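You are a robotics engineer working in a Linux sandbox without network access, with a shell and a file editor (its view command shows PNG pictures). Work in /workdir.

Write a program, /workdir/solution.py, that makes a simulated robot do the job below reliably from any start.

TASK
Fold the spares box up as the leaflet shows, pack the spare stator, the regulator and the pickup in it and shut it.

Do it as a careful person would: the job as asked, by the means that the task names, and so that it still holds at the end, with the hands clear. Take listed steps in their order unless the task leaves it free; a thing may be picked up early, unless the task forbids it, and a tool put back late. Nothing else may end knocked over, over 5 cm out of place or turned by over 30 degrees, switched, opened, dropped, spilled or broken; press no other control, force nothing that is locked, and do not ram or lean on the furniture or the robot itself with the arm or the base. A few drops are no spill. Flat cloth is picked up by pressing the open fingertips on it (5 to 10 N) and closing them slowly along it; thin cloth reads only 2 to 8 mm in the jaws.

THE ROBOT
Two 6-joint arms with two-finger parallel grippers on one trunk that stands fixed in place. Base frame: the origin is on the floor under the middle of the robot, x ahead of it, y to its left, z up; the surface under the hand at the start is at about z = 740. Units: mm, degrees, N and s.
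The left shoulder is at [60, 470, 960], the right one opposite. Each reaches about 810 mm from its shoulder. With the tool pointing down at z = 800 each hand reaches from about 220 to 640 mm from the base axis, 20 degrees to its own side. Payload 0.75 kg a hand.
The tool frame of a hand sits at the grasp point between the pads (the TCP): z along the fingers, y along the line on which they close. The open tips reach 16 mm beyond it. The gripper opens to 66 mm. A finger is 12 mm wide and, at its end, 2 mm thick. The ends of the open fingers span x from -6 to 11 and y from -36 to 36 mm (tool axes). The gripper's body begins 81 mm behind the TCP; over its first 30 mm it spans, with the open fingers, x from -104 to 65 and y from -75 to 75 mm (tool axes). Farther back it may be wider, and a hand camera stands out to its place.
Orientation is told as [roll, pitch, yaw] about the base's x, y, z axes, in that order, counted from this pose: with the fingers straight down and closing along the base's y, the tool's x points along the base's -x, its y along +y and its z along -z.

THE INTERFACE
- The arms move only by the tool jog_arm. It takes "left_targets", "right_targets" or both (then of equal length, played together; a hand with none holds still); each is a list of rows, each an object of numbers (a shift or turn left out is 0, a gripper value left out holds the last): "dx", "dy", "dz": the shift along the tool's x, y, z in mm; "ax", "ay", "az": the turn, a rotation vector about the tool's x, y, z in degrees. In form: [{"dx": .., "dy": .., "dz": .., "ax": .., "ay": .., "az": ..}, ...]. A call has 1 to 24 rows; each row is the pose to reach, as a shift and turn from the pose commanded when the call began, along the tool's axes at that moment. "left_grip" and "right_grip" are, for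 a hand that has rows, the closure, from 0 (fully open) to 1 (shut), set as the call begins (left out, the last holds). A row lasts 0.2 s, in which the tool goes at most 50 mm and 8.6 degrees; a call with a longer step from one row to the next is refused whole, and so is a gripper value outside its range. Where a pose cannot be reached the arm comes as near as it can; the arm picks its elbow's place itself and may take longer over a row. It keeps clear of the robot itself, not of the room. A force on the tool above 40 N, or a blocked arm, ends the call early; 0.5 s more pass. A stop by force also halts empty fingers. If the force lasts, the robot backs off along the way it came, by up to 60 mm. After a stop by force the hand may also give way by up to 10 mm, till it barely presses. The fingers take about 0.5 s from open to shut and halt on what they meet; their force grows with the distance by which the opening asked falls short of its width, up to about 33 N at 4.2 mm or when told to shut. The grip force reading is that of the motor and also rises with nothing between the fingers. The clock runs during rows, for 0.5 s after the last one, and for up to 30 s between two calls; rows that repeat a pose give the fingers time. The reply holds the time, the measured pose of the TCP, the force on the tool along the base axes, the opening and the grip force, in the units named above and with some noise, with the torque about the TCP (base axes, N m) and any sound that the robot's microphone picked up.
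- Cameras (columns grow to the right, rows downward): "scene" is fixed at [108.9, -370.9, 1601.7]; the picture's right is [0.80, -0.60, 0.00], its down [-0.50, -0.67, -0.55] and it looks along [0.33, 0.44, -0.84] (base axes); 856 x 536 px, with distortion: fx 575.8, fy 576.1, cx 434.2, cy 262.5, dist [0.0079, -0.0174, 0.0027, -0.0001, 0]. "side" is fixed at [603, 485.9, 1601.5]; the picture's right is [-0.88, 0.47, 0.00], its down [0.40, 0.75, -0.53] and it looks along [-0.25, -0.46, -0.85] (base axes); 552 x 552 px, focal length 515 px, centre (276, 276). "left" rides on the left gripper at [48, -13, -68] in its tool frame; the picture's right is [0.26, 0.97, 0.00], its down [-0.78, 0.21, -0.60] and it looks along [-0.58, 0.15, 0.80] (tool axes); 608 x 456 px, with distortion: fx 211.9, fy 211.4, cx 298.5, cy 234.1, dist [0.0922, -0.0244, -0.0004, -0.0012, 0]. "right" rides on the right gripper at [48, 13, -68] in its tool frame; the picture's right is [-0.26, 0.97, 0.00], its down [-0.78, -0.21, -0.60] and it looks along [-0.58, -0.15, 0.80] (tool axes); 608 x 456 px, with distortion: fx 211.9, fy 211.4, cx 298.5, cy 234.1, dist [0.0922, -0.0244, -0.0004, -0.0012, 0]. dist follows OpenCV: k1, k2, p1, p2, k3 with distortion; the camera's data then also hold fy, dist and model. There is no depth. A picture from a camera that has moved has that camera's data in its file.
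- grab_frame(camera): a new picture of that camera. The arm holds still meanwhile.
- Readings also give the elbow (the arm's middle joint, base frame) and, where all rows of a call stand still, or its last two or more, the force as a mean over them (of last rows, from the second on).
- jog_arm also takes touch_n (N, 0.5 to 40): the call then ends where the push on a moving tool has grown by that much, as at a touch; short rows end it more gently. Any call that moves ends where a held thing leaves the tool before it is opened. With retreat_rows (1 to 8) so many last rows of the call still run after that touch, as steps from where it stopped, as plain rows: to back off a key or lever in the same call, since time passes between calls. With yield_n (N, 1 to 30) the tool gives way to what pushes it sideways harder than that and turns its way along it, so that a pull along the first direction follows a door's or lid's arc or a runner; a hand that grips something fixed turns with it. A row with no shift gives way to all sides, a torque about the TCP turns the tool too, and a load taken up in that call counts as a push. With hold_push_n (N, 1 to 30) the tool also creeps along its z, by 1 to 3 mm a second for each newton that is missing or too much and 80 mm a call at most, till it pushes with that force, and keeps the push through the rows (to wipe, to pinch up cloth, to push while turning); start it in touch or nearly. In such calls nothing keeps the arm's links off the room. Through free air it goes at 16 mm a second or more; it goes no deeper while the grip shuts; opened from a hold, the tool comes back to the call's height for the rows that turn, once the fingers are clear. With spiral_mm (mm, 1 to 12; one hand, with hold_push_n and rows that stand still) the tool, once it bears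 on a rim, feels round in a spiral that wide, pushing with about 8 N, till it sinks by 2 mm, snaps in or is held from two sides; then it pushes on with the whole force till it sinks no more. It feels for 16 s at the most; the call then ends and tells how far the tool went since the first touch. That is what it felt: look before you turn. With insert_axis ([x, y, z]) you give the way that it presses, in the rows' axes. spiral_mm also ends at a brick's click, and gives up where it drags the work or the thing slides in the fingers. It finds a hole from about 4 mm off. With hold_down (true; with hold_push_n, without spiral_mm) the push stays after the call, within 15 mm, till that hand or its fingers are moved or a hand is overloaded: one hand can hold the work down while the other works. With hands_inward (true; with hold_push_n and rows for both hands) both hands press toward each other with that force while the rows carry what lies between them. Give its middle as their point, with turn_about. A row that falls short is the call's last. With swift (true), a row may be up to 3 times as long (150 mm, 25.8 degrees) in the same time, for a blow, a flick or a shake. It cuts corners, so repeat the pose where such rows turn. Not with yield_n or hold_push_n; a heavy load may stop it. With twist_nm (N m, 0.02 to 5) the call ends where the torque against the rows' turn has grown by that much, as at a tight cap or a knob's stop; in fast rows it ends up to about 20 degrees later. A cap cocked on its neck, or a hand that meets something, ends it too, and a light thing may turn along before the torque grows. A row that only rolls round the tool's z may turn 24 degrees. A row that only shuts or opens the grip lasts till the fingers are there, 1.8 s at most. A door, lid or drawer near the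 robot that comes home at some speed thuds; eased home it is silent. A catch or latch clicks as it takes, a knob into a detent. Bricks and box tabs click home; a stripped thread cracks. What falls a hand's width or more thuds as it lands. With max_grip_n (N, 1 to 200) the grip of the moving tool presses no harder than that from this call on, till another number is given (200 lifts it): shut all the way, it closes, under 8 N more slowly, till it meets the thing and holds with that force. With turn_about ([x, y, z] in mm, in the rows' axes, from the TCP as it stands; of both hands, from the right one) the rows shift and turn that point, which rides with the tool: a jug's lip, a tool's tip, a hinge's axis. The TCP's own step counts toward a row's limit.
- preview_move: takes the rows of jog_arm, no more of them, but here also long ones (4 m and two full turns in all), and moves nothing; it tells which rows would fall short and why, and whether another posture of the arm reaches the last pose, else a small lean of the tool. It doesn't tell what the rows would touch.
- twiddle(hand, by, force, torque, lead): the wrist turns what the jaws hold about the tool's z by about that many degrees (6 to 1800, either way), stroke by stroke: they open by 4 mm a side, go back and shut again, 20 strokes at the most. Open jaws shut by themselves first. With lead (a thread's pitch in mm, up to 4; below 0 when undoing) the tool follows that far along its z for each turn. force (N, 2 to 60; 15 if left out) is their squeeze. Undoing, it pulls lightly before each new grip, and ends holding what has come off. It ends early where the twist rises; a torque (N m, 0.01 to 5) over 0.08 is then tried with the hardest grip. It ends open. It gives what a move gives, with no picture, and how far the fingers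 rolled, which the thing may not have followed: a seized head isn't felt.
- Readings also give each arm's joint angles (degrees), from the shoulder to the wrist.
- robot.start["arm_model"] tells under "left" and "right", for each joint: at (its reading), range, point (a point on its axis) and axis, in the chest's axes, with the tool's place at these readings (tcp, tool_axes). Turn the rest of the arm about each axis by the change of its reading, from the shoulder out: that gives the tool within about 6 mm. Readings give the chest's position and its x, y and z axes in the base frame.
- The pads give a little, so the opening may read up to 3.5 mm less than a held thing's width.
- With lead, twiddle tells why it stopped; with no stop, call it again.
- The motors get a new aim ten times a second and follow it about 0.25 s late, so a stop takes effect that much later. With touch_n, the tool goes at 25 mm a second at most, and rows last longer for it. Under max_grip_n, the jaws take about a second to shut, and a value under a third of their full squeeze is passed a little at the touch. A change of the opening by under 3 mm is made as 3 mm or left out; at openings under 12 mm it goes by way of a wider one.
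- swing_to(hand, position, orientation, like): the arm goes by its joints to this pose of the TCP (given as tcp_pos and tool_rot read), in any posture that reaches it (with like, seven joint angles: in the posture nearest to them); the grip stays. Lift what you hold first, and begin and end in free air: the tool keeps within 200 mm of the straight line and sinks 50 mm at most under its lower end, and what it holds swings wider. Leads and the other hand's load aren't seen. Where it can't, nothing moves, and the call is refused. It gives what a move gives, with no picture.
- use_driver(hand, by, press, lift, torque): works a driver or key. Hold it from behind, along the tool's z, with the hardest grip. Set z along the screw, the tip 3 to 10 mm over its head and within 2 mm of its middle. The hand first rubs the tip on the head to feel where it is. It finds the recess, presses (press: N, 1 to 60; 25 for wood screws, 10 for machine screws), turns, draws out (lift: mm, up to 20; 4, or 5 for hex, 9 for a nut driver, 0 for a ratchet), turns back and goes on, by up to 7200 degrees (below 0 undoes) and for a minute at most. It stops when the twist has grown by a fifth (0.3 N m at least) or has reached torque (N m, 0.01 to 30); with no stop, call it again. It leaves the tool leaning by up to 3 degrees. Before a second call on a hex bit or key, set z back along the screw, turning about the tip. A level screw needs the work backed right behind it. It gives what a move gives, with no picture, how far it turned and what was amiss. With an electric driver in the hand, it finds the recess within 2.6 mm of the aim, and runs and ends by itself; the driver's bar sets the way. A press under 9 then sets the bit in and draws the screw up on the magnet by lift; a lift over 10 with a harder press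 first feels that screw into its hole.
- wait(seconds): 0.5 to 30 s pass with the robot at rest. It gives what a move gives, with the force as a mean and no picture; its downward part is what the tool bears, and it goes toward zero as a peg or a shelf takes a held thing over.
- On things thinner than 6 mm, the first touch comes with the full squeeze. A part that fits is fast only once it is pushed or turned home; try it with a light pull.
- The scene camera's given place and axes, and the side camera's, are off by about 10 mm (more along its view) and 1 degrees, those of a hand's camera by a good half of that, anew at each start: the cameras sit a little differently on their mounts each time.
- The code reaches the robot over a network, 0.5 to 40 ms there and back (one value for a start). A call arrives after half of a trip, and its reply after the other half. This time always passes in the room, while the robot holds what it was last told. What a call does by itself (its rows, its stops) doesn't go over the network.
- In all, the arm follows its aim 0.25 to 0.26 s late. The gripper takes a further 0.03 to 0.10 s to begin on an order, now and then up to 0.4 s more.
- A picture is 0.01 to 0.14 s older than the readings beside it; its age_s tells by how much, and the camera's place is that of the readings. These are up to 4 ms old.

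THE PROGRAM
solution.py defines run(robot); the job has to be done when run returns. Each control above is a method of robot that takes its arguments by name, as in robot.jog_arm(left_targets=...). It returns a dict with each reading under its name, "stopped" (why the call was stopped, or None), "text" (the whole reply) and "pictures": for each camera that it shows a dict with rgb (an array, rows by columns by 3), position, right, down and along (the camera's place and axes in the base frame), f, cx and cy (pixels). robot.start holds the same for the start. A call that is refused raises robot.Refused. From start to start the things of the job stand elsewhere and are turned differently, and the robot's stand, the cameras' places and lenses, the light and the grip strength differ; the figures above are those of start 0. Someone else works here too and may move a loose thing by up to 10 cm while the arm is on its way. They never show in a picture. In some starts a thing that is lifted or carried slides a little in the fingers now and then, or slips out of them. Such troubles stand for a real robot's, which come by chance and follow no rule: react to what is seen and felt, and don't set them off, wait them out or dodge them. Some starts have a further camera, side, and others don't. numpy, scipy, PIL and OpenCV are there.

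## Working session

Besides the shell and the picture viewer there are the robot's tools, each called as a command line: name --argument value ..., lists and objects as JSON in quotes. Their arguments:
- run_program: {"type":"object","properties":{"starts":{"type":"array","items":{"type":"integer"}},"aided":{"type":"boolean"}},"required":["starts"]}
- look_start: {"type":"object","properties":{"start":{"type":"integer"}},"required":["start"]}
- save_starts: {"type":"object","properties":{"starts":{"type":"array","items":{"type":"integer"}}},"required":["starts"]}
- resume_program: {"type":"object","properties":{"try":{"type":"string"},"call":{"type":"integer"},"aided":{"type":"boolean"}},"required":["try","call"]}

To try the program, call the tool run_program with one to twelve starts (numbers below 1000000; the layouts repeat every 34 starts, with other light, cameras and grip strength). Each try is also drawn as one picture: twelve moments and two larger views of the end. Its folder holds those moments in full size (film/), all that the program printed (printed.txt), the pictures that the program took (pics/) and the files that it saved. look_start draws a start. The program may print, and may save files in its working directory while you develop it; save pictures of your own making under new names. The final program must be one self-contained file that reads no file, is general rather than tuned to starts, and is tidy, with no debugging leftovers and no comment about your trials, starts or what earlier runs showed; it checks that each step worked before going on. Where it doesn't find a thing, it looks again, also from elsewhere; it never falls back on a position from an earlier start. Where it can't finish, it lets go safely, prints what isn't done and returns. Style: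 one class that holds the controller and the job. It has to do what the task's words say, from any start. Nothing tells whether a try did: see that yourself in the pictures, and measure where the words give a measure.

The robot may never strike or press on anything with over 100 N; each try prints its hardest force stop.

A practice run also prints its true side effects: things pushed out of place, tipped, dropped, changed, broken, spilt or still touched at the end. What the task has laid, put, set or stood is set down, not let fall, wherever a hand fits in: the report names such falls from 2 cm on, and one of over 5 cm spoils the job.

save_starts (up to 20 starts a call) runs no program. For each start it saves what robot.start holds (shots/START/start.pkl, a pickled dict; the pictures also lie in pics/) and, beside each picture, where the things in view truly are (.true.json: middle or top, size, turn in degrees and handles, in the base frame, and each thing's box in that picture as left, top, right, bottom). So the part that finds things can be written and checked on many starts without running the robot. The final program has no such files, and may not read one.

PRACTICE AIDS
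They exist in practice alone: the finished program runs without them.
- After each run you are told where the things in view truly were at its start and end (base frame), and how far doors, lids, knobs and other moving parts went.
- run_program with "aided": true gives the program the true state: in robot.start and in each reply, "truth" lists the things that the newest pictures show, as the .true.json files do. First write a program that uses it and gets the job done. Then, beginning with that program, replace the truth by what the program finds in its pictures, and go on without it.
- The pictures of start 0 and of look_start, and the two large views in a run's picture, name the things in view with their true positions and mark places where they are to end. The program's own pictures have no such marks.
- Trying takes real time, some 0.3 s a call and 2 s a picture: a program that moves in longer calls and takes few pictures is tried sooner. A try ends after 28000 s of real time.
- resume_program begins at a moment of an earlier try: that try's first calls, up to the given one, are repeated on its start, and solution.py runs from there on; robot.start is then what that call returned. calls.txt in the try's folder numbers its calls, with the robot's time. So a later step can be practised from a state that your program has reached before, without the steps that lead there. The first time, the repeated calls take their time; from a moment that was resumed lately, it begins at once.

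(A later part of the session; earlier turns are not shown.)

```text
truly, at the start (base frame, mm): spares box middle [296.0, 103.0, 741.0], turned 24.0 degrees; spare stator middle [420.0, -255.0, 753.0], turned 58.0 degrees; spares box inside top [295.0, 105.0, 743.0], turned 24.0 degrees; regulator middle [300.0, -158.0, 751.0], turned -111.0 degrees; pickup middle [383.0, -144.0, 750.0], turned 157.0 degrees; spares box right side middle [407.0, 153.0, 741.0], turned to 0.0 degrees (shut 90.0, open 0.0); spares box front wall middle [337.0, 10.0, 741.0], turned to -0.0 degrees (shut 90.0, open 0.0); spares box right front ear middle [449.0, 60.0, 741.0], turned to -0.0 degrees (shut 90.0, open 0.0); spares box wall top middle [349.0, -17.0, 741.0], turned to -0.0 degrees (shut 90.0, open 0.0); spares box back wall middle [254.0, 196.0, 741.0], turned to -0.0 degrees (shut 90.0, open 0.0); spares box inner wall middle [361.0, -42.0, 741.0], turned to -0.0 degrees (shut 90.0, open 0.0); spares box right back ear middle [365.0, 246.0, 741.0], turned to 0.0 degrees (shut 90.0, open 0.0); spares box left side middle [184.0, 53.0, 741.0], turned to 0.0 degrees (shut 90.0, open 0.0); spares box left front ear middle [226.0, -40.0, 741.0], turned to -0.0 degrees (shut 90.0, open 0.0); leaflet middle [612.0, 139.0, 873.0], turned -87.0 degrees; spares box lid middle [214.0, 285.0, 741.0], turned to -0.0 degrees (shut 90.0, open 0.0)
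truly, at the end (base frame, mm): spares box middle [394.0, -97.0, 741.0], turned -2.0 degrees; spares box inside top [394.0, -96.0, 743.0], turned -2.0 degrees; spares box wall top middle [391.0, -171.0, 793.0], turned to 79.8 degrees (shut 90.0, open 0.0); spares box front wall middle [391.0, -174.0, 767.0], turned to 89.5 degrees (shut 90.0, open 0.0); spares box lid flap middle [391.0, -162.0, 774.0], turned to 88.2 degrees (shut 90.0, open 0.0); spares box inner wall middle [391.0, -167.0, 769.0], turned to 99.3 degrees (shut 90.0, open 0.0); spares box lid middle [394.0, -90.0, 794.0], turned to 91.3 degrees (shut 90.0, open 0.0); spares box left lid wing middle [301.0, -91.0, 775.0], turned to 88.0 degrees (shut 90.0, open 0.0); spares box left side middle [297.0, -94.0, 767.0], turned to 89.9 degrees (shut 90.0, open 0.0); spares box right lid wing middle [486.0, -97.0, 775.0], turned to 89.4 degrees (shut 90.0, open 0.0); spares box right side middle [490.0, -100.0, 767.0], turned to 89.8 degrees (shut 90.0, open 0.0); leaflet middle [630.0, 139.0, 873.0], turned -90.0 degrees; spares box back wall middle [396.0, -20.0, 767.0], turned to 87.4 degrees (shut 90.0, open 0.0); nozzle middle [360.0, -645.0, 764.0], turned 90.0 degrees; nozzle cap middle [276.0, -654.0, 757.0], turned 93.0 degrees; primer bottle middle [445.0, -675.0, 785.0], turned -90.0 degrees
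truly, parts that move: spares box right side turns from 90 (shut) to 0 (open) degrees: 0 at the start, 0 to 161.5 on the way, 89.8 at the end; spares box front wall turns from 90 (shut) to 0 (open) degrees: -0 at the start, -2.3 to 90.6 on the way, 89.5 at the end; spares box right front ear turns from 90 (shut) to 0 (open) degrees: -0 at the start, -78.9 to 162.9 on the way, 89.6 at the end; spares box wall top turns from 90 (shut) to 0 (open) degrees: -0 at the start, -0.6 to 98.5 on the way, 79.8 at the end; spares box back wall turns from 90 (shut) to 0 (open) degrees: -0 at the start, -1.8 to 90.5 on the way, 87.4 at the end; spares box inner wall turns from 90 (shut) to 0 (open) degrees: -0 at the start, -0 to 110.7 on the way, 99.3 at the end; spares box right back ear turns from 90 (shut) to 0 (open) degrees: 0 at the start, -78.9 to 164.6 on the way, 89.4 at the end; spares box left side turns from 90 (shut) to 0 (open) degrees: 0 at the start, 0 to 161.6 on the way, 89.9 at the end
Trying to turn the ears in: stopped in row 7 (left hand): the force on the tool passed its limit at 40 N (the readings are from after the stop); the commanded pose is now the measured one.
The box is folded, packed and shut.

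start 1032: the program ran to its end; ended at 1426 s after 1043 calls; force stops 0; side effects: none; picture: runs/102_start1032/film.png
truly, at the start (base frame, mm): spares box middle [379.0, 93.0, 741.0], turned -178.0 degrees; spare stator middle [504.0, -405.0, 753.0], turned 114.0 degrees; spares box inside top [379.0, 91.0, 743.0], turned -178.0 degrees; regulator middle [308.0, -410.0, 751.0], turned -91.0 degrees; pickup middle [532.0, -262.0, 750.0], turned -103.0 degrees; spares box lid flap middle [389.0, -199.0, 741.0], turned to 0.0 degrees (shut 90.0, open 0.0); spares box lid middle [386.0, -106.0, 741.0], turned to 0.0 degrees (shut 90.0, open 0.0); spares box right back ear middle [261.0, -13.0, 741.0], turned to 0.0 degrees (shut 90.0, open 0.0); spares box left lid wing middle [497.0, -106.0, 741.0], turned to 0.0 degrees (shut 90.0, open 0.0); spares box right side middle [257.0, 89.0, 741.0], turned to 0.0 degrees (shut 90.0, open 0.0); spares box back wall middle [383.0, -10.0, 741.0], turned to -0.0 degrees (shut 90.0, open 0.0); spares box right lid wing middle [274.0, -113.0, 741.0], turned to 0.0 degrees (shut 90.0, open 0.0); spares box right front ear middle [254.0, 191.0, 741.0], turned to -0.0 degrees (shut 90.0, open 0.0); spares box front wall middle [376.0, 195.0, 741.0], turned to -0.0 degrees (shut 90.0, open 0.0); spares box left back ear middle [504.0, -5.0, 741.0], turned to 0.0 degrees (shut 90.0, open 0.0); spares box wall top middle [375.0, 224.0, 741.0], turned to -0.0 degrees (shut 90.0, open 0.0)
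truly, at the end (base frame, mm): spares box middle [393.0, -92.0, 741.0], turned 2.0 degrees; spares box inside top [393.0, -91.0, 743.0], turned 2.0 degrees; spares box wall top middle [395.0, -166.0, 793.0], turned to 81.0 degrees (shut 90.0, open 0.0); spares box front wall middle [395.0, -169.0, 767.0], turned to 89.5 degrees (shut 90.0, open 0.0); spares box lid flap middle [395.0, -158.0, 773.0], turned to 87.8 degrees (shut 90.0, open 0.0); spares box inner wall middle [395.0, -162.0, 768.0], turned to 98.1 degrees (shut 90.0, open 0.0); spares box lid middle [392.0, -85.0, 793.0], turned to 91.8 degrees (shut 90.0, open 0.0); spares box left lid wing middle [300.0, -92.0, 774.0], turned to 88.0 degrees (shut 90.0, open 0.0); spares box left side middle [296.0, -96.0, 767.0], turned to 89.9 degrees (shut 90.0, open 0.0); spares box right lid wing middle [485.0, -85.0, 774.0], turned to 89.0 degrees (shut 90.0, open 0.0); spares box right side middle [489.0, -89.0, 767.0], turned to 89.8 degrees (shut 90.0, open 0.0); spares box back wall middle [390.0, -15.0, 767.0], turned to 87.4 degrees (shut 90.0, open 0.0)
truly, parts that move: spares box lid flap turns from 90 (shut) to 0 (open) degrees: 0 at the start, -0.5 to 130.5 on the way, 87.8 at the end; spares box lid turns from 90 (shut) to 0 (open) degrees: 0 at the start, -0.4 to 92.8 on the way, 91.8 at the end; spares box right back ear turns from 90 (shut) to 0 (open) degrees: 0 at the start, -78.4 to 164.3 on the way, 89.4 at the end; spares box left lid wing turns from 90 (shut) to 0 (open) degrees: 0 at the start, 0 to 172 on the way, 88 at the end; spares box right side turns from 90 (shut) to 0 (open) degrees: 0 at the start, 0 to 161.1 on the way, 89.8 at the end; spares box back wall turns from 90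 (shut) to 0 (open) degrees: -0 at the start, -3.4 to 90.5 on the way, 87.4 at the end; spares box right lid wing turns from 90 (shut) to 0 (open) degrees: 0 at the start, 0 to 172 on the way, 89 at the end; spares box right front ear turns from 90 (shut) to 0 (open) degrees: -0 at the start, -78.4 to 163.9 on the way, 89.6 at the end
Trying to raise the far side: the box doesn't follow the hands.
Trying to pack the regulator: the jaws missed the regulator.
The box is folded, packed and shut.

start 1033: the program ran to its end; ended at 1066 s after 781 calls; force stops 0; side effects: none; picture: runs/102_start1033/film.png
truly, at the start (base frame, mm): spares box middle [401.0, 110.0, 741.0], turned 35.0 degrees; spare stator middle [472.0, -313.0, 753.0], turned -17.0 degrees; spares box inside top [400.0, 111.0, 743.0], turned 35.0 degrees; regulator middle [333.0, -311.0, 751.0], turned -40.0 degrees; pickup middle [303.0, -138.0, 750.0], turned -131.0 degrees; spares box left side middle [301.0, 40.0, 741.0], turned to 0.0 degrees (shut 90.0, open 0.0); spares box left back ear middle [243.0, 124.0, 741.0], turned to 0.0 degrees (shut 90.0, open 0.0); spares box back wall middle [343.0, 194.0, 741.0], turned to -0.0 degrees (shut 90.0, open 0.0); spares box left front ear middle [360.0, -44.0, 741.0], turned to -0.0 degrees (shut 90.0, open 0.0); spares box front wall middle [460.0, 26.0, 741.0], turned to -0.0 degrees (shut 90.0, open 0.0); spares box wall top middle [476.0, 2.0, 741.0], turned to -0.0 degrees (shut 90.0, open 0.0); spares box right side middle [502.0, 179.0, 741.0], turned to 0.0 degrees (shut 90.0, open 0.0); spares box inner wall middle [492.0, -21.0, 741.0], turned to -0.0 degrees (shut 90.0, open 0.0); spares box left lid wing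 middle [194.0, 212.0, 741.0], turned to 0.0 degrees (shut 90.0, open 0.0); spares box lid middle [288.0, 273.0, 741.0], turned to -0.0 degrees (shut 90.0, open 0.0); spares box right back ear middle [443.0, 263.0, 741.0], turned to 0.0 degrees (shut 90.0, open 0.0)
truly, at the end (base frame, mm): spares box middle [390.0, -83.0, 741.0], turned 2.0 degrees; spares box inside top [390.0, -81.0, 743.0], turned 2.0 degrees; spares box wall top middle [392.0, -157.0, 793.0], turned to 79.9 degrees (shut 90.0, open 0.0); spares box front wall middle [392.0, -160.0, 767.0], turned to 89.5 degrees (shut 90.0, open 0.0); spares box lid flap middle [392.0, -148.0, 773.0], turned to 87.8 degrees (shut 90.0, open 0.0); spares box inner wall middle [392.0, -153.0, 769.0], turned to 99.1 degrees (shut 90.0, open 0.0); spares box lid middle [390.0, -76.0, 793.0], turned to 91.8 degrees (shut 90.0, open 0.0); spares box left lid wing middle [297.0, -82.0, 774.0], turned to 88.7 degrees (shut 90.0, open 0.0); spares box left side middle [293.0, -86.0, 767.0], turned to 89.8 degrees (shut 90.0, open 0.0); spares box right lid wing middle [482.0, -77.0, 774.0], turned to 89.2 degrees (shut 90.0, open 0.0); spares box right side middle [487.0, -81.0, 767.0], turned to 89.6 degrees (shut 90.0, open 0.0); spares box back wall middle [388.0, -5.0, 767.0], turned to 87.5 degrees (shut 90.0, open 0.0); leaflet middle [696.0, 163.0, 873.0], turned -90.0 degrees; nozzle middle [410.0, -645.0, 764.0], turned 90.0 degrees; nozzle cap middle [326.0, -654.0, 757.0], turned 93.0 degrees; nozzle cap middle [260.0, -654.0, 757.0], turned 90.0 degrees
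truly, parts that move: spares box left side turns from 90 (shut) to 0 (open) degrees: 0 at the start, 0 to 161.7 on the way, 89.8 at the end; spares box left back ear turns from 90 (shut) to 0 (open) degrees: 0 at the start, -78.9 to 164.1 on the way, 89.4 at the end; spares box back wall turns from 90 (shut) to 0 (open) degrees: -0 at the start, -4.1 to 90.5 on the way, 87.5 at the end; spares box left front ear turns from 90 (shut) to 0 (open) degrees: -0 at the start, -78.9 to 164.2 on the way, 89.6 at the end; spares box front wall turns from 90 (shut) to 0 (open) degrees: -0 at the start, -5.6 to 90.6 on the way, 89.5 at the end; spares box wall top turns from 90 (shut) to 0 (open) degrees: -0 at the start, -0.5 to 98.5 on the way, 79.9 at the end; spares box right side turns from 90 (shut) to 0 (open) degrees: 0 at the start, 0 to 161.1 on the way, 89.6 at the end; spares box inner wall turns from 90 (shut) to 0 (open) degrees: -0 at the start, -0 to 110 on the way, 99.1 at the end
The box is folded, packed and shut.

start 1034: the program ran to its end; ended at 1000 s after 735 calls; force stops 0; side effects: none; picture: runs/102_start1034/film.png
truly, at the start (base frame, mm): spares box middle [341.0, 89.0, 741.0], turned -22.0 degrees; spare stator middle [427.0, -413.0, 753.0], turned 21.0 degrees; spares box inside top [342.0, 91.0, 743.0], turned -22.0 degrees; regulator middle [297.0, -277.0, 751.0], turned -41.0 degrees; pickup middle [496.0, -215.0, 750.0], turned -120.0 degrees; spares box front wall middle [304.0, -6.0, 741.0], turned to -0.0 degrees (shut 90.0, open 0.0); spares box right front ear middle [417.0, -51.0, 741.0], turned to -0.0 degrees (shut 90.0, open 0.0); spares box wall top middle [293.0, -33.0, 741.0], turned to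 -0.0 degrees (shut 90.0, open 0.0); spares box left front ear middle [190.0, 39.0, 741.0], turned to -0.0 degrees (shut 90.0, open 0.0); spares box left side middle [228.0, 134.0, 741.0], turned to 0.0 degrees (shut 90.0, open 0.0); spares box inner wall middle [283.0, -59.0, 741.0], turned to -0.0 degrees (shut 90.0, open 0.0); spares box back wall middle [379.0, 184.0, 741.0], turned to -0.0 degrees (shut 90.0, open 0.0); spares box right side middle [455.0, 45.0, 741.0], turned to 0.0 degrees (shut 90.0, open 0.0); spares box left back ear middle [265.0, 229.0, 741.0], turned to 0.0 degrees (shut 90.0, open 0.0); spares box right back ear middle [492.0, 139.0, 741.0], turned to 0.0 degrees (shut 90.0, open 0.0); spares box lid middle [414.0, 275.0, 741.0], turned to 0.0 degrees (shut 90.0, open 0.0)
truly, at the end (base frame, mm): spares box middle [389.0, -84.0, 741.0], turned 0.0 degrees; spares box inside top [389.0, -82.0, 743.0], turned 0.0 degrees; spares box wall top middle [390.0, -157.0, 793.0], turned to 79.9 degrees (shut 90.0, open 0.0); spares box front wall middle [390.0, -161.0, 767.0], turned to 89.5 degrees (shut 90.0, open 0.0); spares box lid flap middle [390.0, -149.0, 773.0], turned to 87.8 degrees (shut 90.0, open 0.0); spares box inner wall middle [390.0, -154.0, 769.0], turned to 99.1 degrees (shut 90.0, open 0.0); spares box lid middle [389.0, -77.0, 793.0], turned to 91.8 degrees (shut 90.0, open 0.0); spares box left lid wing middle [297.0, -81.0, 774.0], turned to 88.6 degrees (shut 90.0, open 0.0); spares box left side middle [293.0, -84.0, 767.0], turned to 89.5 degrees (shut 90.0, open 0.0); spares box right lid wing middle [482.0, -80.0, 774.0], turned to 89.7 degrees (shut 90.0, open 0.0); spares box right side middle [486.0, -83.0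, 767.0], turned to 89.5 degrees (shut 90.0, open 0.0); spares box back wall middle [389.0, -6.0, 767.0], turned to 87.4 degrees (shut 90.0, open 0.0); leaflet middle [670.0, 46.0, 873.0], turned -93.0 degrees; nozzle middle [360.0, -695.0, 764.0], turned 90.0 degrees
truly, parts that move: spares box front wall turns from 90 (shut) to 0 (open) degrees: -0 at the start, -3.1 to 90.6 on the way, 89.5 at the end; spares box right front ear turns from 90 (shut) to 0 (open) degrees: -0 at the start, -78.9 to 164.8 on the way, 89.6 at the end; spares box wall top turns from 90 (shut) to 0 (open) degrees: -0 at the start, -0.7 to 98.5 on the way, 79.9 at the end; spares box left front ear turns from 90 (shut) to 0 (open) degrees: -0 at the start, -78.8 to 163.3 on the way, 89.6 at the end; spares box left side turns from 90 (shut) to 0 (open) degrees: 0 at the start, 0 to 161.7 on the way, 89.5 at the end; spares box inner wall turns from 90 (shut) to 0 (open) degrees: -0 at the start, -0 to 105.9 on the way, 99.1 at the end; spares box back wall turns from 90 (shut) to 0 (open) degrees: -0 at the start, -2.4 to 90.5 on the way, 87.4 at the end; spares box right side turns from 90 (shut) to 0 (open) degrees: 0 at the start, 0 to 161.4 on the way, 89.5 at the end
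The box is folded, packed and shut.
```

```bash
cd /workdir; for s in 1023 1025 1030 1031; do echo == $s; cat runs/102_start$s/printed.txt; ls runs/102_start$s/pics | grep png | tail -32 | tr '\n' ' '; echo; done; sed -n 200,300p dev/f_job.py
```

```text
== 1023
Trying to shut the box: the lid isn't down.
Trying to shut the box: the flap doesn't go in.
The box is folded, packed and shut.
755_right.png 762_right.png 763_scene.png 771_right.png 782_left.png 783_right.png 813_left.png 814_right.png 815_scene.png 816_side.png 819_left.png 820_right.png 821_scene.png 822_side.png 830_left.png 831_right.png 853_left.png 854_right.png 855_scene.png 856_side.png 860_right.png 861_scene.png 868_left.png 869_right.png 870_scene.png 871_side.png 879_left.png 880_right.png 912_left.png 913_right.png 914_scene.png 915_side.png 
== 1025
Trying to shut the box: the lid isn't down.
Trying to shut the box: the lid isn't down.
Trying to shut the box: the flap doesn't go in.
The box is folded, packed and shut.
806_left.png 807_right.png 808_scene.png 809_side.png 812_left.png 813_right.png 814_scene.png 815_side.png 819_right.png 820_scene.png 827_left.png 828_right.png 829_scene.png 830_side.png 838_left.png 839_right.png 859_left.png 860_right.png 861_scene.png 862_side.png 866_right.png 867_scene.png 875_left.png 876_right.png 877_scene.png 878_side.png 886_left.png 887_right.png 916_left.png 917_right.png 918_scene.png 919_side.png 
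== 1030
Trying to move the regulator out of the way: the jaws missed the regulator.
Trying to pack the regulator: stopped in row 5 (right hand): the held thing left the tool; the commanded pose is now the measured one.
Trying to pack the regulator: not all parts are to be seen.
Trying to pack the regulator: not all parts are to be seen.
Trying to pack the regulator: not all parts are to be seen.
The box is folded, packed and shut.
929_right.png 933_left.png 934_right.png 935_scene.png 936_side.png 939_right.png 941_right.png 943_right.png 945_right.png 947_right.png 949_right.png 951_right.png 953_right.png 955_right.png 957_right.png 959_right.png 961_right.png 963_right.png 965_right.png 971_right.png 977_right.png 979_right.png 981_right.png 983_right.png 985_right.png 987_right.png 989_right.png 991_right.png 993_right.png 995_right.png 997_right.png 999_right.png 
== 1031
Trying to turn the ears in: stopped in row 7 (left hand): the force on the tool passed its limit at 40 N (the readings are from after the stop); the commanded pose is now the measured one.
The box is folded, packed and shut.
697_right.png 698_scene.png 708_left.png 709_right.png 719_left.png 720_right.png 721_scene.png 722_side.png 728_right.png 729_scene.png 744_left.png 745_right.png 746_scene.png 747_side.png 753_right.png 762_right.png 763_scene.png 771_right.png 776_right.png 782_right.png 783_scene.png 792_right.png 797_right.png 806_right.png 807_scene.png 816_right.png 827_left.png 828_right.png 860_left.png 861_right.png 862_scene.png 863_side.png 
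                    self.let_go()
                    if step != self.calibrate:
                        self.relocate()
                return step(*arguments)
            except (self.Setback, self.robot.Refused) as trouble:
                print(f"Trying to {what}: {trouble}.")
        raise self.Unfinished(what)

    def steps(self):
        yield "find the blank", self.calibrate
        yield "find the parts", self.find_parts
        for part in sorted(self.PARTS, key=lambda part: self.places[part][1]):
            yield f"move the {part} out of the way", self.set_aside, part
        for mark, which in ("+", "far"), ("-", "near"):
            yield f"raise the {which} side", self.fold_side, mark
        for ear in "back ear-", "back ear+", "front ear+", "front ear-":
            yield "turn the ears in", self.turn_in, ear
        yield "roll the front wall over and lock it", self.fold_front
        for name in "flap", "wing+", "wing-":
            yield "fold the lid's flap and wings", self.fold_lid_edge, name
        yield "raise the back wall", self.fold_back
        for part in self.PARTS:
            yield f"pack the {part}", self.pack, part
        yield "shut the box", self.shut

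    def work(self):
        try:
            for step in self.steps():
                self.attempt(*step)
            print("The box is folded, packed and shut.")
        except self.Unfinished as what:
            for _ in range(3):
                with contextlib.suppress(self.Setback, self.robot.Refused):
                    self.let_go()
                    break
            print(f"Not done: I couldn't {what}, and left the steps after that.")
```

```bash
cd /workdir && cat dev/e_pack.py
```

```text
    # ------------------------------------------------------------------ packing and shutting

    def survey(self):
        """Looks over the table with the right hand's camera until no part is missing. Returns the views."""
        self.park("left")
        self.park("right", self.tool(90))
        self.grip("right", 66)
        views, matches, phase = [], [], self.surveys % 3 * 33
        self.surveys += 1
        for x, ys, enough in ((370, (-350, -255, -160, -65), 0.7), (430, (-85, -190, -295, -400), 0.63),
                              (310, (-480, -380, -280, -180, -80, 0), 0.57)):
            for y in ys:
                self.travel({"right": (np.array([x, y - phase, 970.0]), self.tool(90))})
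                views.append(self.grab("right"))
                matches += self.spot_parts(views[-1])
            found = {part: np.array(place) for part, (likeness, *place) in self.assign(matches).items()
                     if likeness > enough and part not in self.packed}
            if all(part in found or part in self.places for part in self.PARTS):
                self.places.update(found)
                self.park("right")
                return views
        raise self.Setback("not all parts are to be seen")

    def in_box(self, part):
        """A part's u, v and yaw in the box frame."""
        offset = self.places[part] - self.place()
        return offset @ self.turn([0, 0, self.place()[2]])

    def floor_under(self, spot):
        u, v, _ = (np.r_[spot[:2], 0] - self.place()) @ self.turn([0, 0, self.place()[2]])
        return self.TABLE + self.CARD * (abs(u) < 97 and abs(v) < 77)

    def grasp_pose(self, part, spot, R, above=0.0):
        """The TCP pose, with the tool axes R, for a part that is that far above a spot."""
        facts = self.PARTS[part]
        height = self.floor_under(spot) + facts["height"] + 6 * abs(R[2, 0]) + above
        return np.r_[spot[:2] + facts["offset"] * R[:2, 1], height] - R @ (3, 0, self.TIP), R

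    def viewpoint(self, part, spot, R):
        """The pose from which the hand's camera sees a part on a spot ahead of the fingers."""
        return self.grasp_pose(part, spot, R)[0] - R @ (20, 0, 64), R

    def reaches(self, part, spot, R):
        """Whether the right hand, with these axes, gets to a part on a spot, clear of the robot's stand."""
        poses = self.grasp_pose(part, spot, R), self.grasp_pose(part, spot, R, 70), self.viewpoint(part, spot, R)
        x, _, z = (poses[0][0] + self.HAND_CORNERS @ R.T).T
        return (np.all(z > np.where(x > 191, self.TABLE + 30, 862))
                and all(self.inverse("right", pose)[1] > 4 for pose in poses))

    def bearing(self, spot):
        """The direction in which a spot lies from the right shoulder."""
        x, y = spot[:2] - self.links["right"]["shoulder"][:2]
        return np.degrees(np.arctan2(y, x))

    def hindrance(self, pose, width):
        """How many centimetres of the card's edges lie where the open hand would be."""
        x, y, z = ((self.place_marks(self.marks, self.state)[0] - pose[0]) @ pose[1]).T
        taper = np.interp(z, (-70, -18, self.TIP), (30, 16, 4))
        fingers = (z < self.TIP) & (np.abs(x) < taper + 5) & (np.abs(np.abs(y) - (width + taper) / 2) < taper / 2 + 1)
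        body = (z < -70) & ((np.abs(x + 11) < 26) & (np.abs(y) < 75) | (np.abs(x + 20) < 85) & (np.abs(y) < 30))
        return np.sum(fingers | body) / 4

    def grasp_axes(self, part):
        """The most upright tool axes with which the right hand reaches a part and keeps clear of other things."""
        facts, place = self.PARTS[part], self.places[part]
        options = []
        for grasp, tilt in itertools.product(facts["grasps"], range(-40, 41, 5)):
            yaw = (grasp + (0 if facts["offset"] else place[2] + 90) + 110) % 360 - 110
            R = self.tool(yaw, tilt, yaw)
            if self.reaches(part, place, R):
                pose = self.grasp_pose(part, place, R)
                fingers = (pose[0] + np.outer((-1, 1), R[:, 1]) * (facts["open"] / 2 + 5))[:, :2]
                crowding = sum(max(0, self.PARTS[other]["radius"] + 14 - np.linalg.norm(finger - spot[:2]))
                               for other, spot in self.places.items() if other != part for finger in fingers)
                crosswise = not facts["offset"] and grasp % 180 != 0
                cost = abs(tilt) + 2 * crowding + 5 * self.hindrance(pose, facts["open"]) + 15 * crosswise
                options.append((cost + 0.02 * abs(yaw - facts["yaw"]), yaw, tilt, yaw))
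        if not options:
            del self.places[part]
            raise self.Setback(f"the {part} is out of reach")
        return self.tool(*min(options)[1:])

    def inspect(self, part, R):
        """Measures a part's place from close above. Returns by how much it was off; a part not seen is forgotten."""
        self.approach("right", self.viewpoint(part, self.places[part], R), height=100)
        before = self.places.pop(part)
        likeness, *place = self.match_part(self.grab("right"), part, before, 40)
        if likeness < 0.46:
            return np.inf
        self.places[part] = np.array(place)
        off, period = place - before, self.PARTS[part]["period"]
        return np.hypot(*off[:2]) + abs((off[2] + period / 2) % period - period / 2) * (period > 90)

    def locate(self, part):
        """Looks for a part, and at it, till its place is sure."""
        for _ in range(4):
            if part not in self.places:
                self.survey()
            self.park("left")
            self.rise("right", 65)
            R = self.grasp_axes(part)
            self.grip("right", self.PARTS[part]["open"])
            if self.inspect(part, R) < 16:
                return
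        if part not in self.places:
            raise self.Setback(f"the {part} isn't where it was")

    def pick(self, part):
        """Grips a part that has been located with the right hand. Returns the tool's axes."""
        facts, shift = self.PARTS[part], np.zeros(3)
        for _ in range(4):
            R, place = self.grasp_axes(part), self.places[part] + shift
            self.approach("right", self.grasp_pose(part, place, R, 32))
            self.settle("right", within=1.5)
            self.move({"right": [self.grasp_pose(part, place, R)]}, step=6)
            if self.miss("right")[2] > -9:
                break
            # A finger has come down on the part. Unless the part has moved, the torque tells which way to go.
            side = np.sign(np.cross(R[:, 1], (0, 0, 1)) @ self.reading["right_torque"])
            self.move({"right": [self.grasp_pose(part, place, R, 32)]}, step=12)
            self.locate(part)
            moved = np.linalg.norm((self.places[part] + shift - place)[:2]) > 6
            shift[:2] = 0 if moved else shift[:2] + 6 * side * R[:2, 1]
        else:
            raise self.Setback(f"the fingers don't get round the {part}")
        self.grip("right", 0)
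        if not facts["held"][0] < self.reading["right_width"] < facts["held"][1]:
            raise self.Setback(f"the jaws missed the {part}")
        self.carried, self.places[part] = (part, place, R), place
        return R

    def check_load(self):
        part = self.carried[0]
        if self.reading["right_width"] < self.PARTS[part]["held"][0] - 6:
            raise self.Setback(f"the {part} slipped from the jaws")

    def put(self, spot, R):
        """Sets the part that hangs over a spot down on it, and lifts the hand away."""
        part = self.carried[0]
        self.move({"right": [self.grasp_pose(part, spot, R, 12)]}, free=True)
        self.check_load()
        self.move({"right": [self.grasp_pose(part, spot, R, 1)] * 2}, step=4, push={"right": (0, 0, -3)})
        self.grip("right", min(self.reading["right_width"] + 12, 66))
        self.carried, self.places[part] = None, np.array(spot, float)
        p, R = self.pose("right")
        self.move({"right": [(p - 35 * R[:, 2], R)]}, step=12)
        self.rise("right", 80)

    def lift_part(self):
        """Lifts the gripped part clear of what is round it. Returns the height."""
        part, place, R = self.carried
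        height = 70 if self.angle("front") > 45 and self.in_box(part)[1] > -140 else 42
        self.move({"right": [self.grasp_pose(part, place, R, height)]}, step=12, free=True)
        self.check_load()
        return height

    def carry_aside(self):
        """Carries the gripped part to a free spot at the right, where the folding has no need of the table."""
        part, place, grasp = self.carried
        others = np.array([spot[:2] for other, spot in self.places.items() if other != part] + [(0, 0)])
        room = np.linalg.norm(self.vacant[:, None] - others, axis=2).min(1)
        cost = np.linalg.norm(self.vacant - place[:2], axis=1) + 2 * np.abs(self.vacant[:, 1] + 265)
        for spot in self.vacant[np.argsort(cost + 30 * np.maximum(0, 108 - room))]:
            turn = self.bearing(spot) - self.bearing(place)
            spot, R = np.r_[spot, place[2] + turn], self.turn([0, 0, turn]) @ grasp
            if self.reaches(part, spot, R):
                self.move({"right": [self.grasp_pose(part, spot, R, self.lift_part())]}, step=14, free=True)
                self.put(spot, R)
                return
        raise self.Setback(f"there is no spot for the {part}")

    def set_aside(self, part):
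        """Moves a part that lies in the way of the folding, or at the end of the arm's reach."""
        if part not in self.places:
            self.survey()
        x, y, _ = self.places[part]
        upright = np.array([x, y, self.TABLE + 100]), self.tool(0)
        if y + self.PARTS[part]["radius"] > -192 or self.inverse("right", upright)[1] < 3:
            self.locate(part)
            self.pick(part)
            self.carry_aside()

    def lies_right(self, part):
        """Whether a part lies in the box, leaving room for the lid's wings and flap and for the parts to come."""
        u, v, yaw = self.in_box(part)
        last = len(self.packed) == len(self.PARTS) - 1
        return ((last or np.linalg.norm(np.subtract(self.PARTS[part]["goal"], (u, v))) < 15)
                and np.all(np.abs(self.outline(part, yaw, 5) + (u, v - 3)) < (85, 60)))

    def pack(self, part):
        """Lays a part into its corner of the box, and looks how it lies."""
        def over(u, v):
            return np.r_[self.place()[:2] + self.force((u, v, 0))[:2], place[2] + turn]

        facts = self.PARTS[part]
        self.tow(self.packing_station())
        for _ in range(4):
            self.locate(part)
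            if self.lies_right(part):
                break
            grasp = self.pick(part)
            place = self.places[part]
            crosswise = part == "pickup" and abs(self.turn([0, 0, place[2]])[:, 0] @ grasp[:, 1]) < 0.7
            if crosswise or abs(grasp[2, 0]) > 0.2:
                # So held, it would not go into the box.
                self.carry_aside()
                continue
            turns = facts["yaw"] + self.place()[2] - self.yaw_of(grasp) + np.array([0, 0 if facts["offset"] else 180])
            turn = min((turns + 180) % 360 - 180, key=abs)
            R = self.turn([0, 0, turn]) @ grasp
            self.travel({"right": self.grasp_pose(part, over(facts["goal"][0], -142), R, self.lift_part() + 2)})
            self.look(cameras=("right", "scene"))
            self.check_load()
            ahead, goal = over(facts["goal"][0], -135), over(*facts["goal"])
            path = (ahead, 68), (goal, 64), (goal, 34)
            self.move({"right": [self.grasp_pose(part, spot, R, above) for spot, above in path]}, step=15, free=True)
            self.settle("right", within=2)
            self.put(goal, R)
            if self.inspect(part, R) < np.inf and self.lies_right(part):
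                break
        else:
            raise self.Setback(f"the {part} doesn't lie right")
        self.packed.add(part)

    def close_lid(self):
        """The left hand stands the back wall up and tips the lid down, while the right one tucks its flap in."""
        wall = self.flap_frame((0, 76.8), 90)[0]
        back = self.angle("back")

        def front(v, z):
            return self.at((0, v, z), self.tool(0, 52, 90))

        def astride(back, tilt=52.0, roll=0.0, away=0.0):
            R = self.turn([0, 0, -min(18, roll / 2)]) @ self.tool(-roll, tilt, -90)
            return self.at(wall(39, -3, back) + (0, away + roll / 15, 0), R, 33)

        self.grip("right", 0)
        self.approach("right", front(-115, 32))
        self.grip("left", 66)
        self.approach("left", astride(back, roll=90, away=70))
        self.look(cameras=self.HANDS)
        self.move({"right": [front(-86, 32)]}, free=True)
        self.settle("right")
        self.move({"right": [front(-79, 32)] * 2}, push={"right": self.force((0, 1.5, 0))})
        self.move({"left": [astride(back, roll=90, away=12)]}, free=True)
        angles = np.linspace(back, 88, 12)
        pushes = [self.force((0, -np.interp(a, (back, 88), (0, 3.5)), 0)) for a in angles]
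        self.move({"left": [astride(a, roll=90) for a in angles]}, step=50,
                  push={"left": np.array(pushes)})
        self.move({"left": [astride(88, 52, roll) for roll in range(85, -1, -5)]}, step=50,
                  push={"left": self.force((0, -3, 0))})
        for tilt in (46, 40, 35):
            self.move({"left": [astride(88, tilt)]}, step=50, push={"left": self.force((0, -3, -0.5))})
            if self.miss("left")[2] < -9:
                raise self.Setback("a wing catches on a side")
        before = self.tip("left", 33)
        self.move({"right": [front(-98, 35), front(-104, 93)]}, free=True)
        self.state[self.slot["place"][:2]] += self.force((0, (self.tip("left", 33) - before)[1], 0))[:2]
        self.move({"right": [front(-56, 93)]}, step=5, push={"right": self.force((0, 2, 0))})
        self.move({"left": [astride(88, 24)], "right": [front(-58, 64)]}, step=2,
                  push={"left": self.force((0, -2, -1)), "right": self.force((0, 2.5, 0))})
        if self.miss("left")[2] < -7:
            raise self.Setback("the flap doesn't go in")
        self.move({"right": [front(-100, 70)]})
        for tilt, down in ((18, 1), (13, 2), (10, 5), (9, 8), (12, 2), (20, 0)):
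            self.move({"left": [astride(88, tilt)] * 2}, step=50, push={"left": self.force((0, -2, -down))})
        self.move({"left": [astride(88, 20, away=12)]}, step=2)
        self.move({"left": [astride(88, 30, away=80)]})
```

```bash
cd /workdir && python3 - <<'E'
from PIL import Image, ImageDraw
def mont(items,out,W=428,H=321,cols=4):
    rows=(len(items)+cols-1)//cols
    M=Image.new('RGB',(W*cols,H*rows))
    for i,p in enumerate(items):
        im=Image.open(p).convert('RGB'); im.thumbnail((W,H))
        ImageDraw.Draw(im).text((4,4),p.split('start')[1],fill=(255,0,0))
        M.paste(im,((i%cols)*W,(i//cols)*H))
    M.save(out)
a='runs/102_start1023/pics/'
mont([a+n+'.png' for n in '813_left 814_right 815_scene 816_side 912_left 913_right 914_scene 915_side'.split()]+['runs/102_start1025/pics/'+n+'.png' for n in '806_left 807_right 808_scene 809_side'.split()],'m102a.png')
E
ls runs/102_start1025/pics | grep png | sort -n | tail -50 | tr '\n' ' '; echo; ls runs/102_start1030/pics | grep png | sort -n | tail -130 | tr '\n' ' '
```

```text
689_scene.png 697_right.png 702_right.png 709_right.png 710_scene.png 718_right.png 729_left.png 730_right.png 760_left.png 761_right.png 762_scene.png 763_side.png 766_left.png 767_right.png 768_scene.png 769_side.png 777_left.png 778_right.png 806_left.png 807_right.png 808_scene.png 809_side.png 812_left.png 813_right.png 814_scene.png 815_side.png 819_right.png 820_scene.png 827_left.png 828_right.png 829_scene.png 830_side.png 838_left.png 839_right.png 859_left.png 860_right.png 861_scene.png 862_side.png 866_right.png 867_scene.png 875_left.png 876_right.png 877_scene.png 878_side.png 886_left.png 887_right.png 916_left.png 917_right.png 918_scene.png 919_side.png 
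821_right.png 822_scene.png 823_side.png 827_right.png 829_right.png 831_right.png 833_right.png 835_right.png 837_right.png 839_right.png 841_right.png 843_right.png 845_right.png 847_right.png 850_right.png 852_right.png 854_right.png 858_left.png 859_right.png 860_scene.png 861_side.png 864_right.png 866_right.png 868_right.png 870_right.png 872_right.png 874_right.png 876_right.png 878_right.png 880_right.png 882_right.png 884_right.png 886_right.png 888_right.png 891_right.png 896_right.png 902_right.png 904_right.png 906_right.png 908_right.png 910_right.png 912_right.png 914_right.png 916_right.png 918_right.png 920_right.png 923_right.png 925_right.png 927_right.png 929_right.png 933_left.png 934_right.png 935_scene.png 936_side.png 939_right.png 941_right.png 943_right.png 945_right.png 947_right.png 949_right.png 951_right.png 953_right.png 955_right.png 957_right.png 959_right.png 961_right.png 963_right.png 965_right.png 971_right.png 977_right.png 979_right.png 981_right.png 983_right.png 985_right.png 987_right.png 989_right.png 991_right.png 993_right.png 995_right.png 997_right.png 999_right.png 1001_right.png 1004_right.png 1009_right.png 1015_right.png 1017_right.png 1019_right.png 1021_right.png 1023_right.png 1025_right.png 1027_right.png 1029_right.png 1031_right.png 1033_right.png 1035_right.png 1037_right.png 1040_right.png 1042_right.png 1047_left.png 1048_right.png 1049_scene.png 1050_side.png 1053_right.png 1055_right.png 1057_right.png 1059_right.png 1061_right.png 1063_right.png 1065_right.png 1067_right.png 1069_right.png 1071_right.png 1073_right.png 1075_right.png 1077_right.png 1079_right.png 1086_right.png 1094_right.png 1095_scene.png 1105_right.png 1111_right.png 1122_right.png 1123_scene.png 1131_right.png 1142_left.png 1143_right.png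 1175_left.png 1176_right.png 1177_scene.png 1178_side.png 
```

View /workdir/m102a.png

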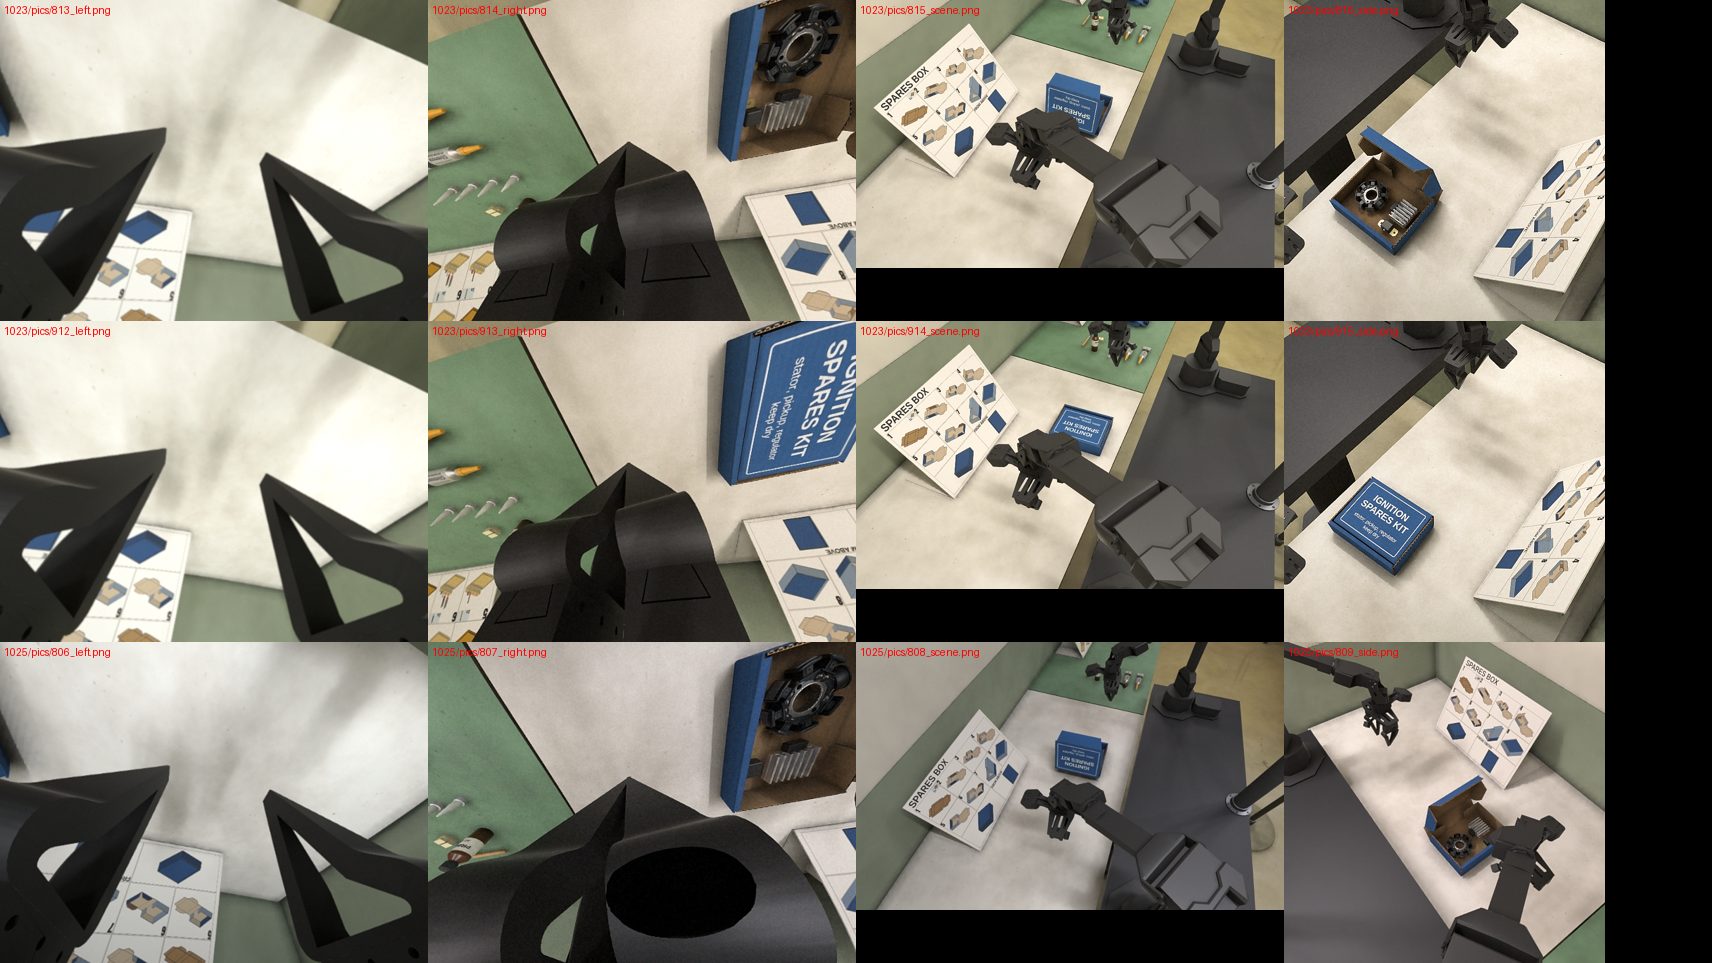

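```bash
cd /workdir && sed -n '780,812p' runs/102_start1023/calls.txt | cut -c1-260; echo; head -3 runs/102_start1023/calls.txt | cut -c1-300; python3 - <<'E'
from PIL import Image, ImageDraw
def mont(items,out,W=428,H=321,cols=4):
    rows=(len(items)+cols-1)//cols
    M=Image.new('RGB',(W*cols,H*rows))
    for i,p in enumerate(items):
        im=Image.open(p).convert('RGB'); im.thumbnail((W,H))
        ImageDraw.Draw(im).text((4,4),p.split('start')[1],fill=(255,0,0))
        M.paste(im,((i%cols)*W,(i//cols)*H))
    M.save(out)
a='runs/102_start1030/pics/'
mont([a+n+'.png' for n in '822_scene 823_side 827_right 829_right 831_right 896_right 1009_right 1049_scene 1050_side 1086_right 1105_right 1131_right'.split()],'m102b.png')
E
```

```text
780 1136.0 s swing_to
781 1136.8 s swing_to
782 1136.8 s grab_frame
783 1136.9 s grab_frame
784 1137.0 s grab_frame
785 1137.1 s grab_frame
786 1143.3 s jog_arm
787 1146.5 s jog_arm
788 1147.6 s jog_arm
789 1148.4 s jog_arm
790 1152.3 s jog_arm
791 1155.5 s jog_arm
792 1156.7 s jog_arm
793 1156.7 s grab_frame
794 1156.8 s grab_frame
795 1159.0 s jog_arm
796 1159.7 s jog_arm
797 1160.5 s jog_arm
798 1161.4 s jog_arm
799 1163.6 s jog_arm
800 1166.5 s jog_arm
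801 1171.9 s jog_arm
802 1173.7 s jog_arm
803 1174.6 s jog_arm
804 1175.6 s jog_arm
805 1176.5 s jog_arm
806 1179.3 s jog_arm
807 1181.7 s jog_arm
808 1185.2 s jog_arm
809 1187.2 s jog_arm
810 1188.0 s swing_to
811 1191.5 s jog_arm
812 1193.5 s jog_arm

1 0.8 s swing_to
2 3.4 s jog_arm
3 4.2 s swing_to
```

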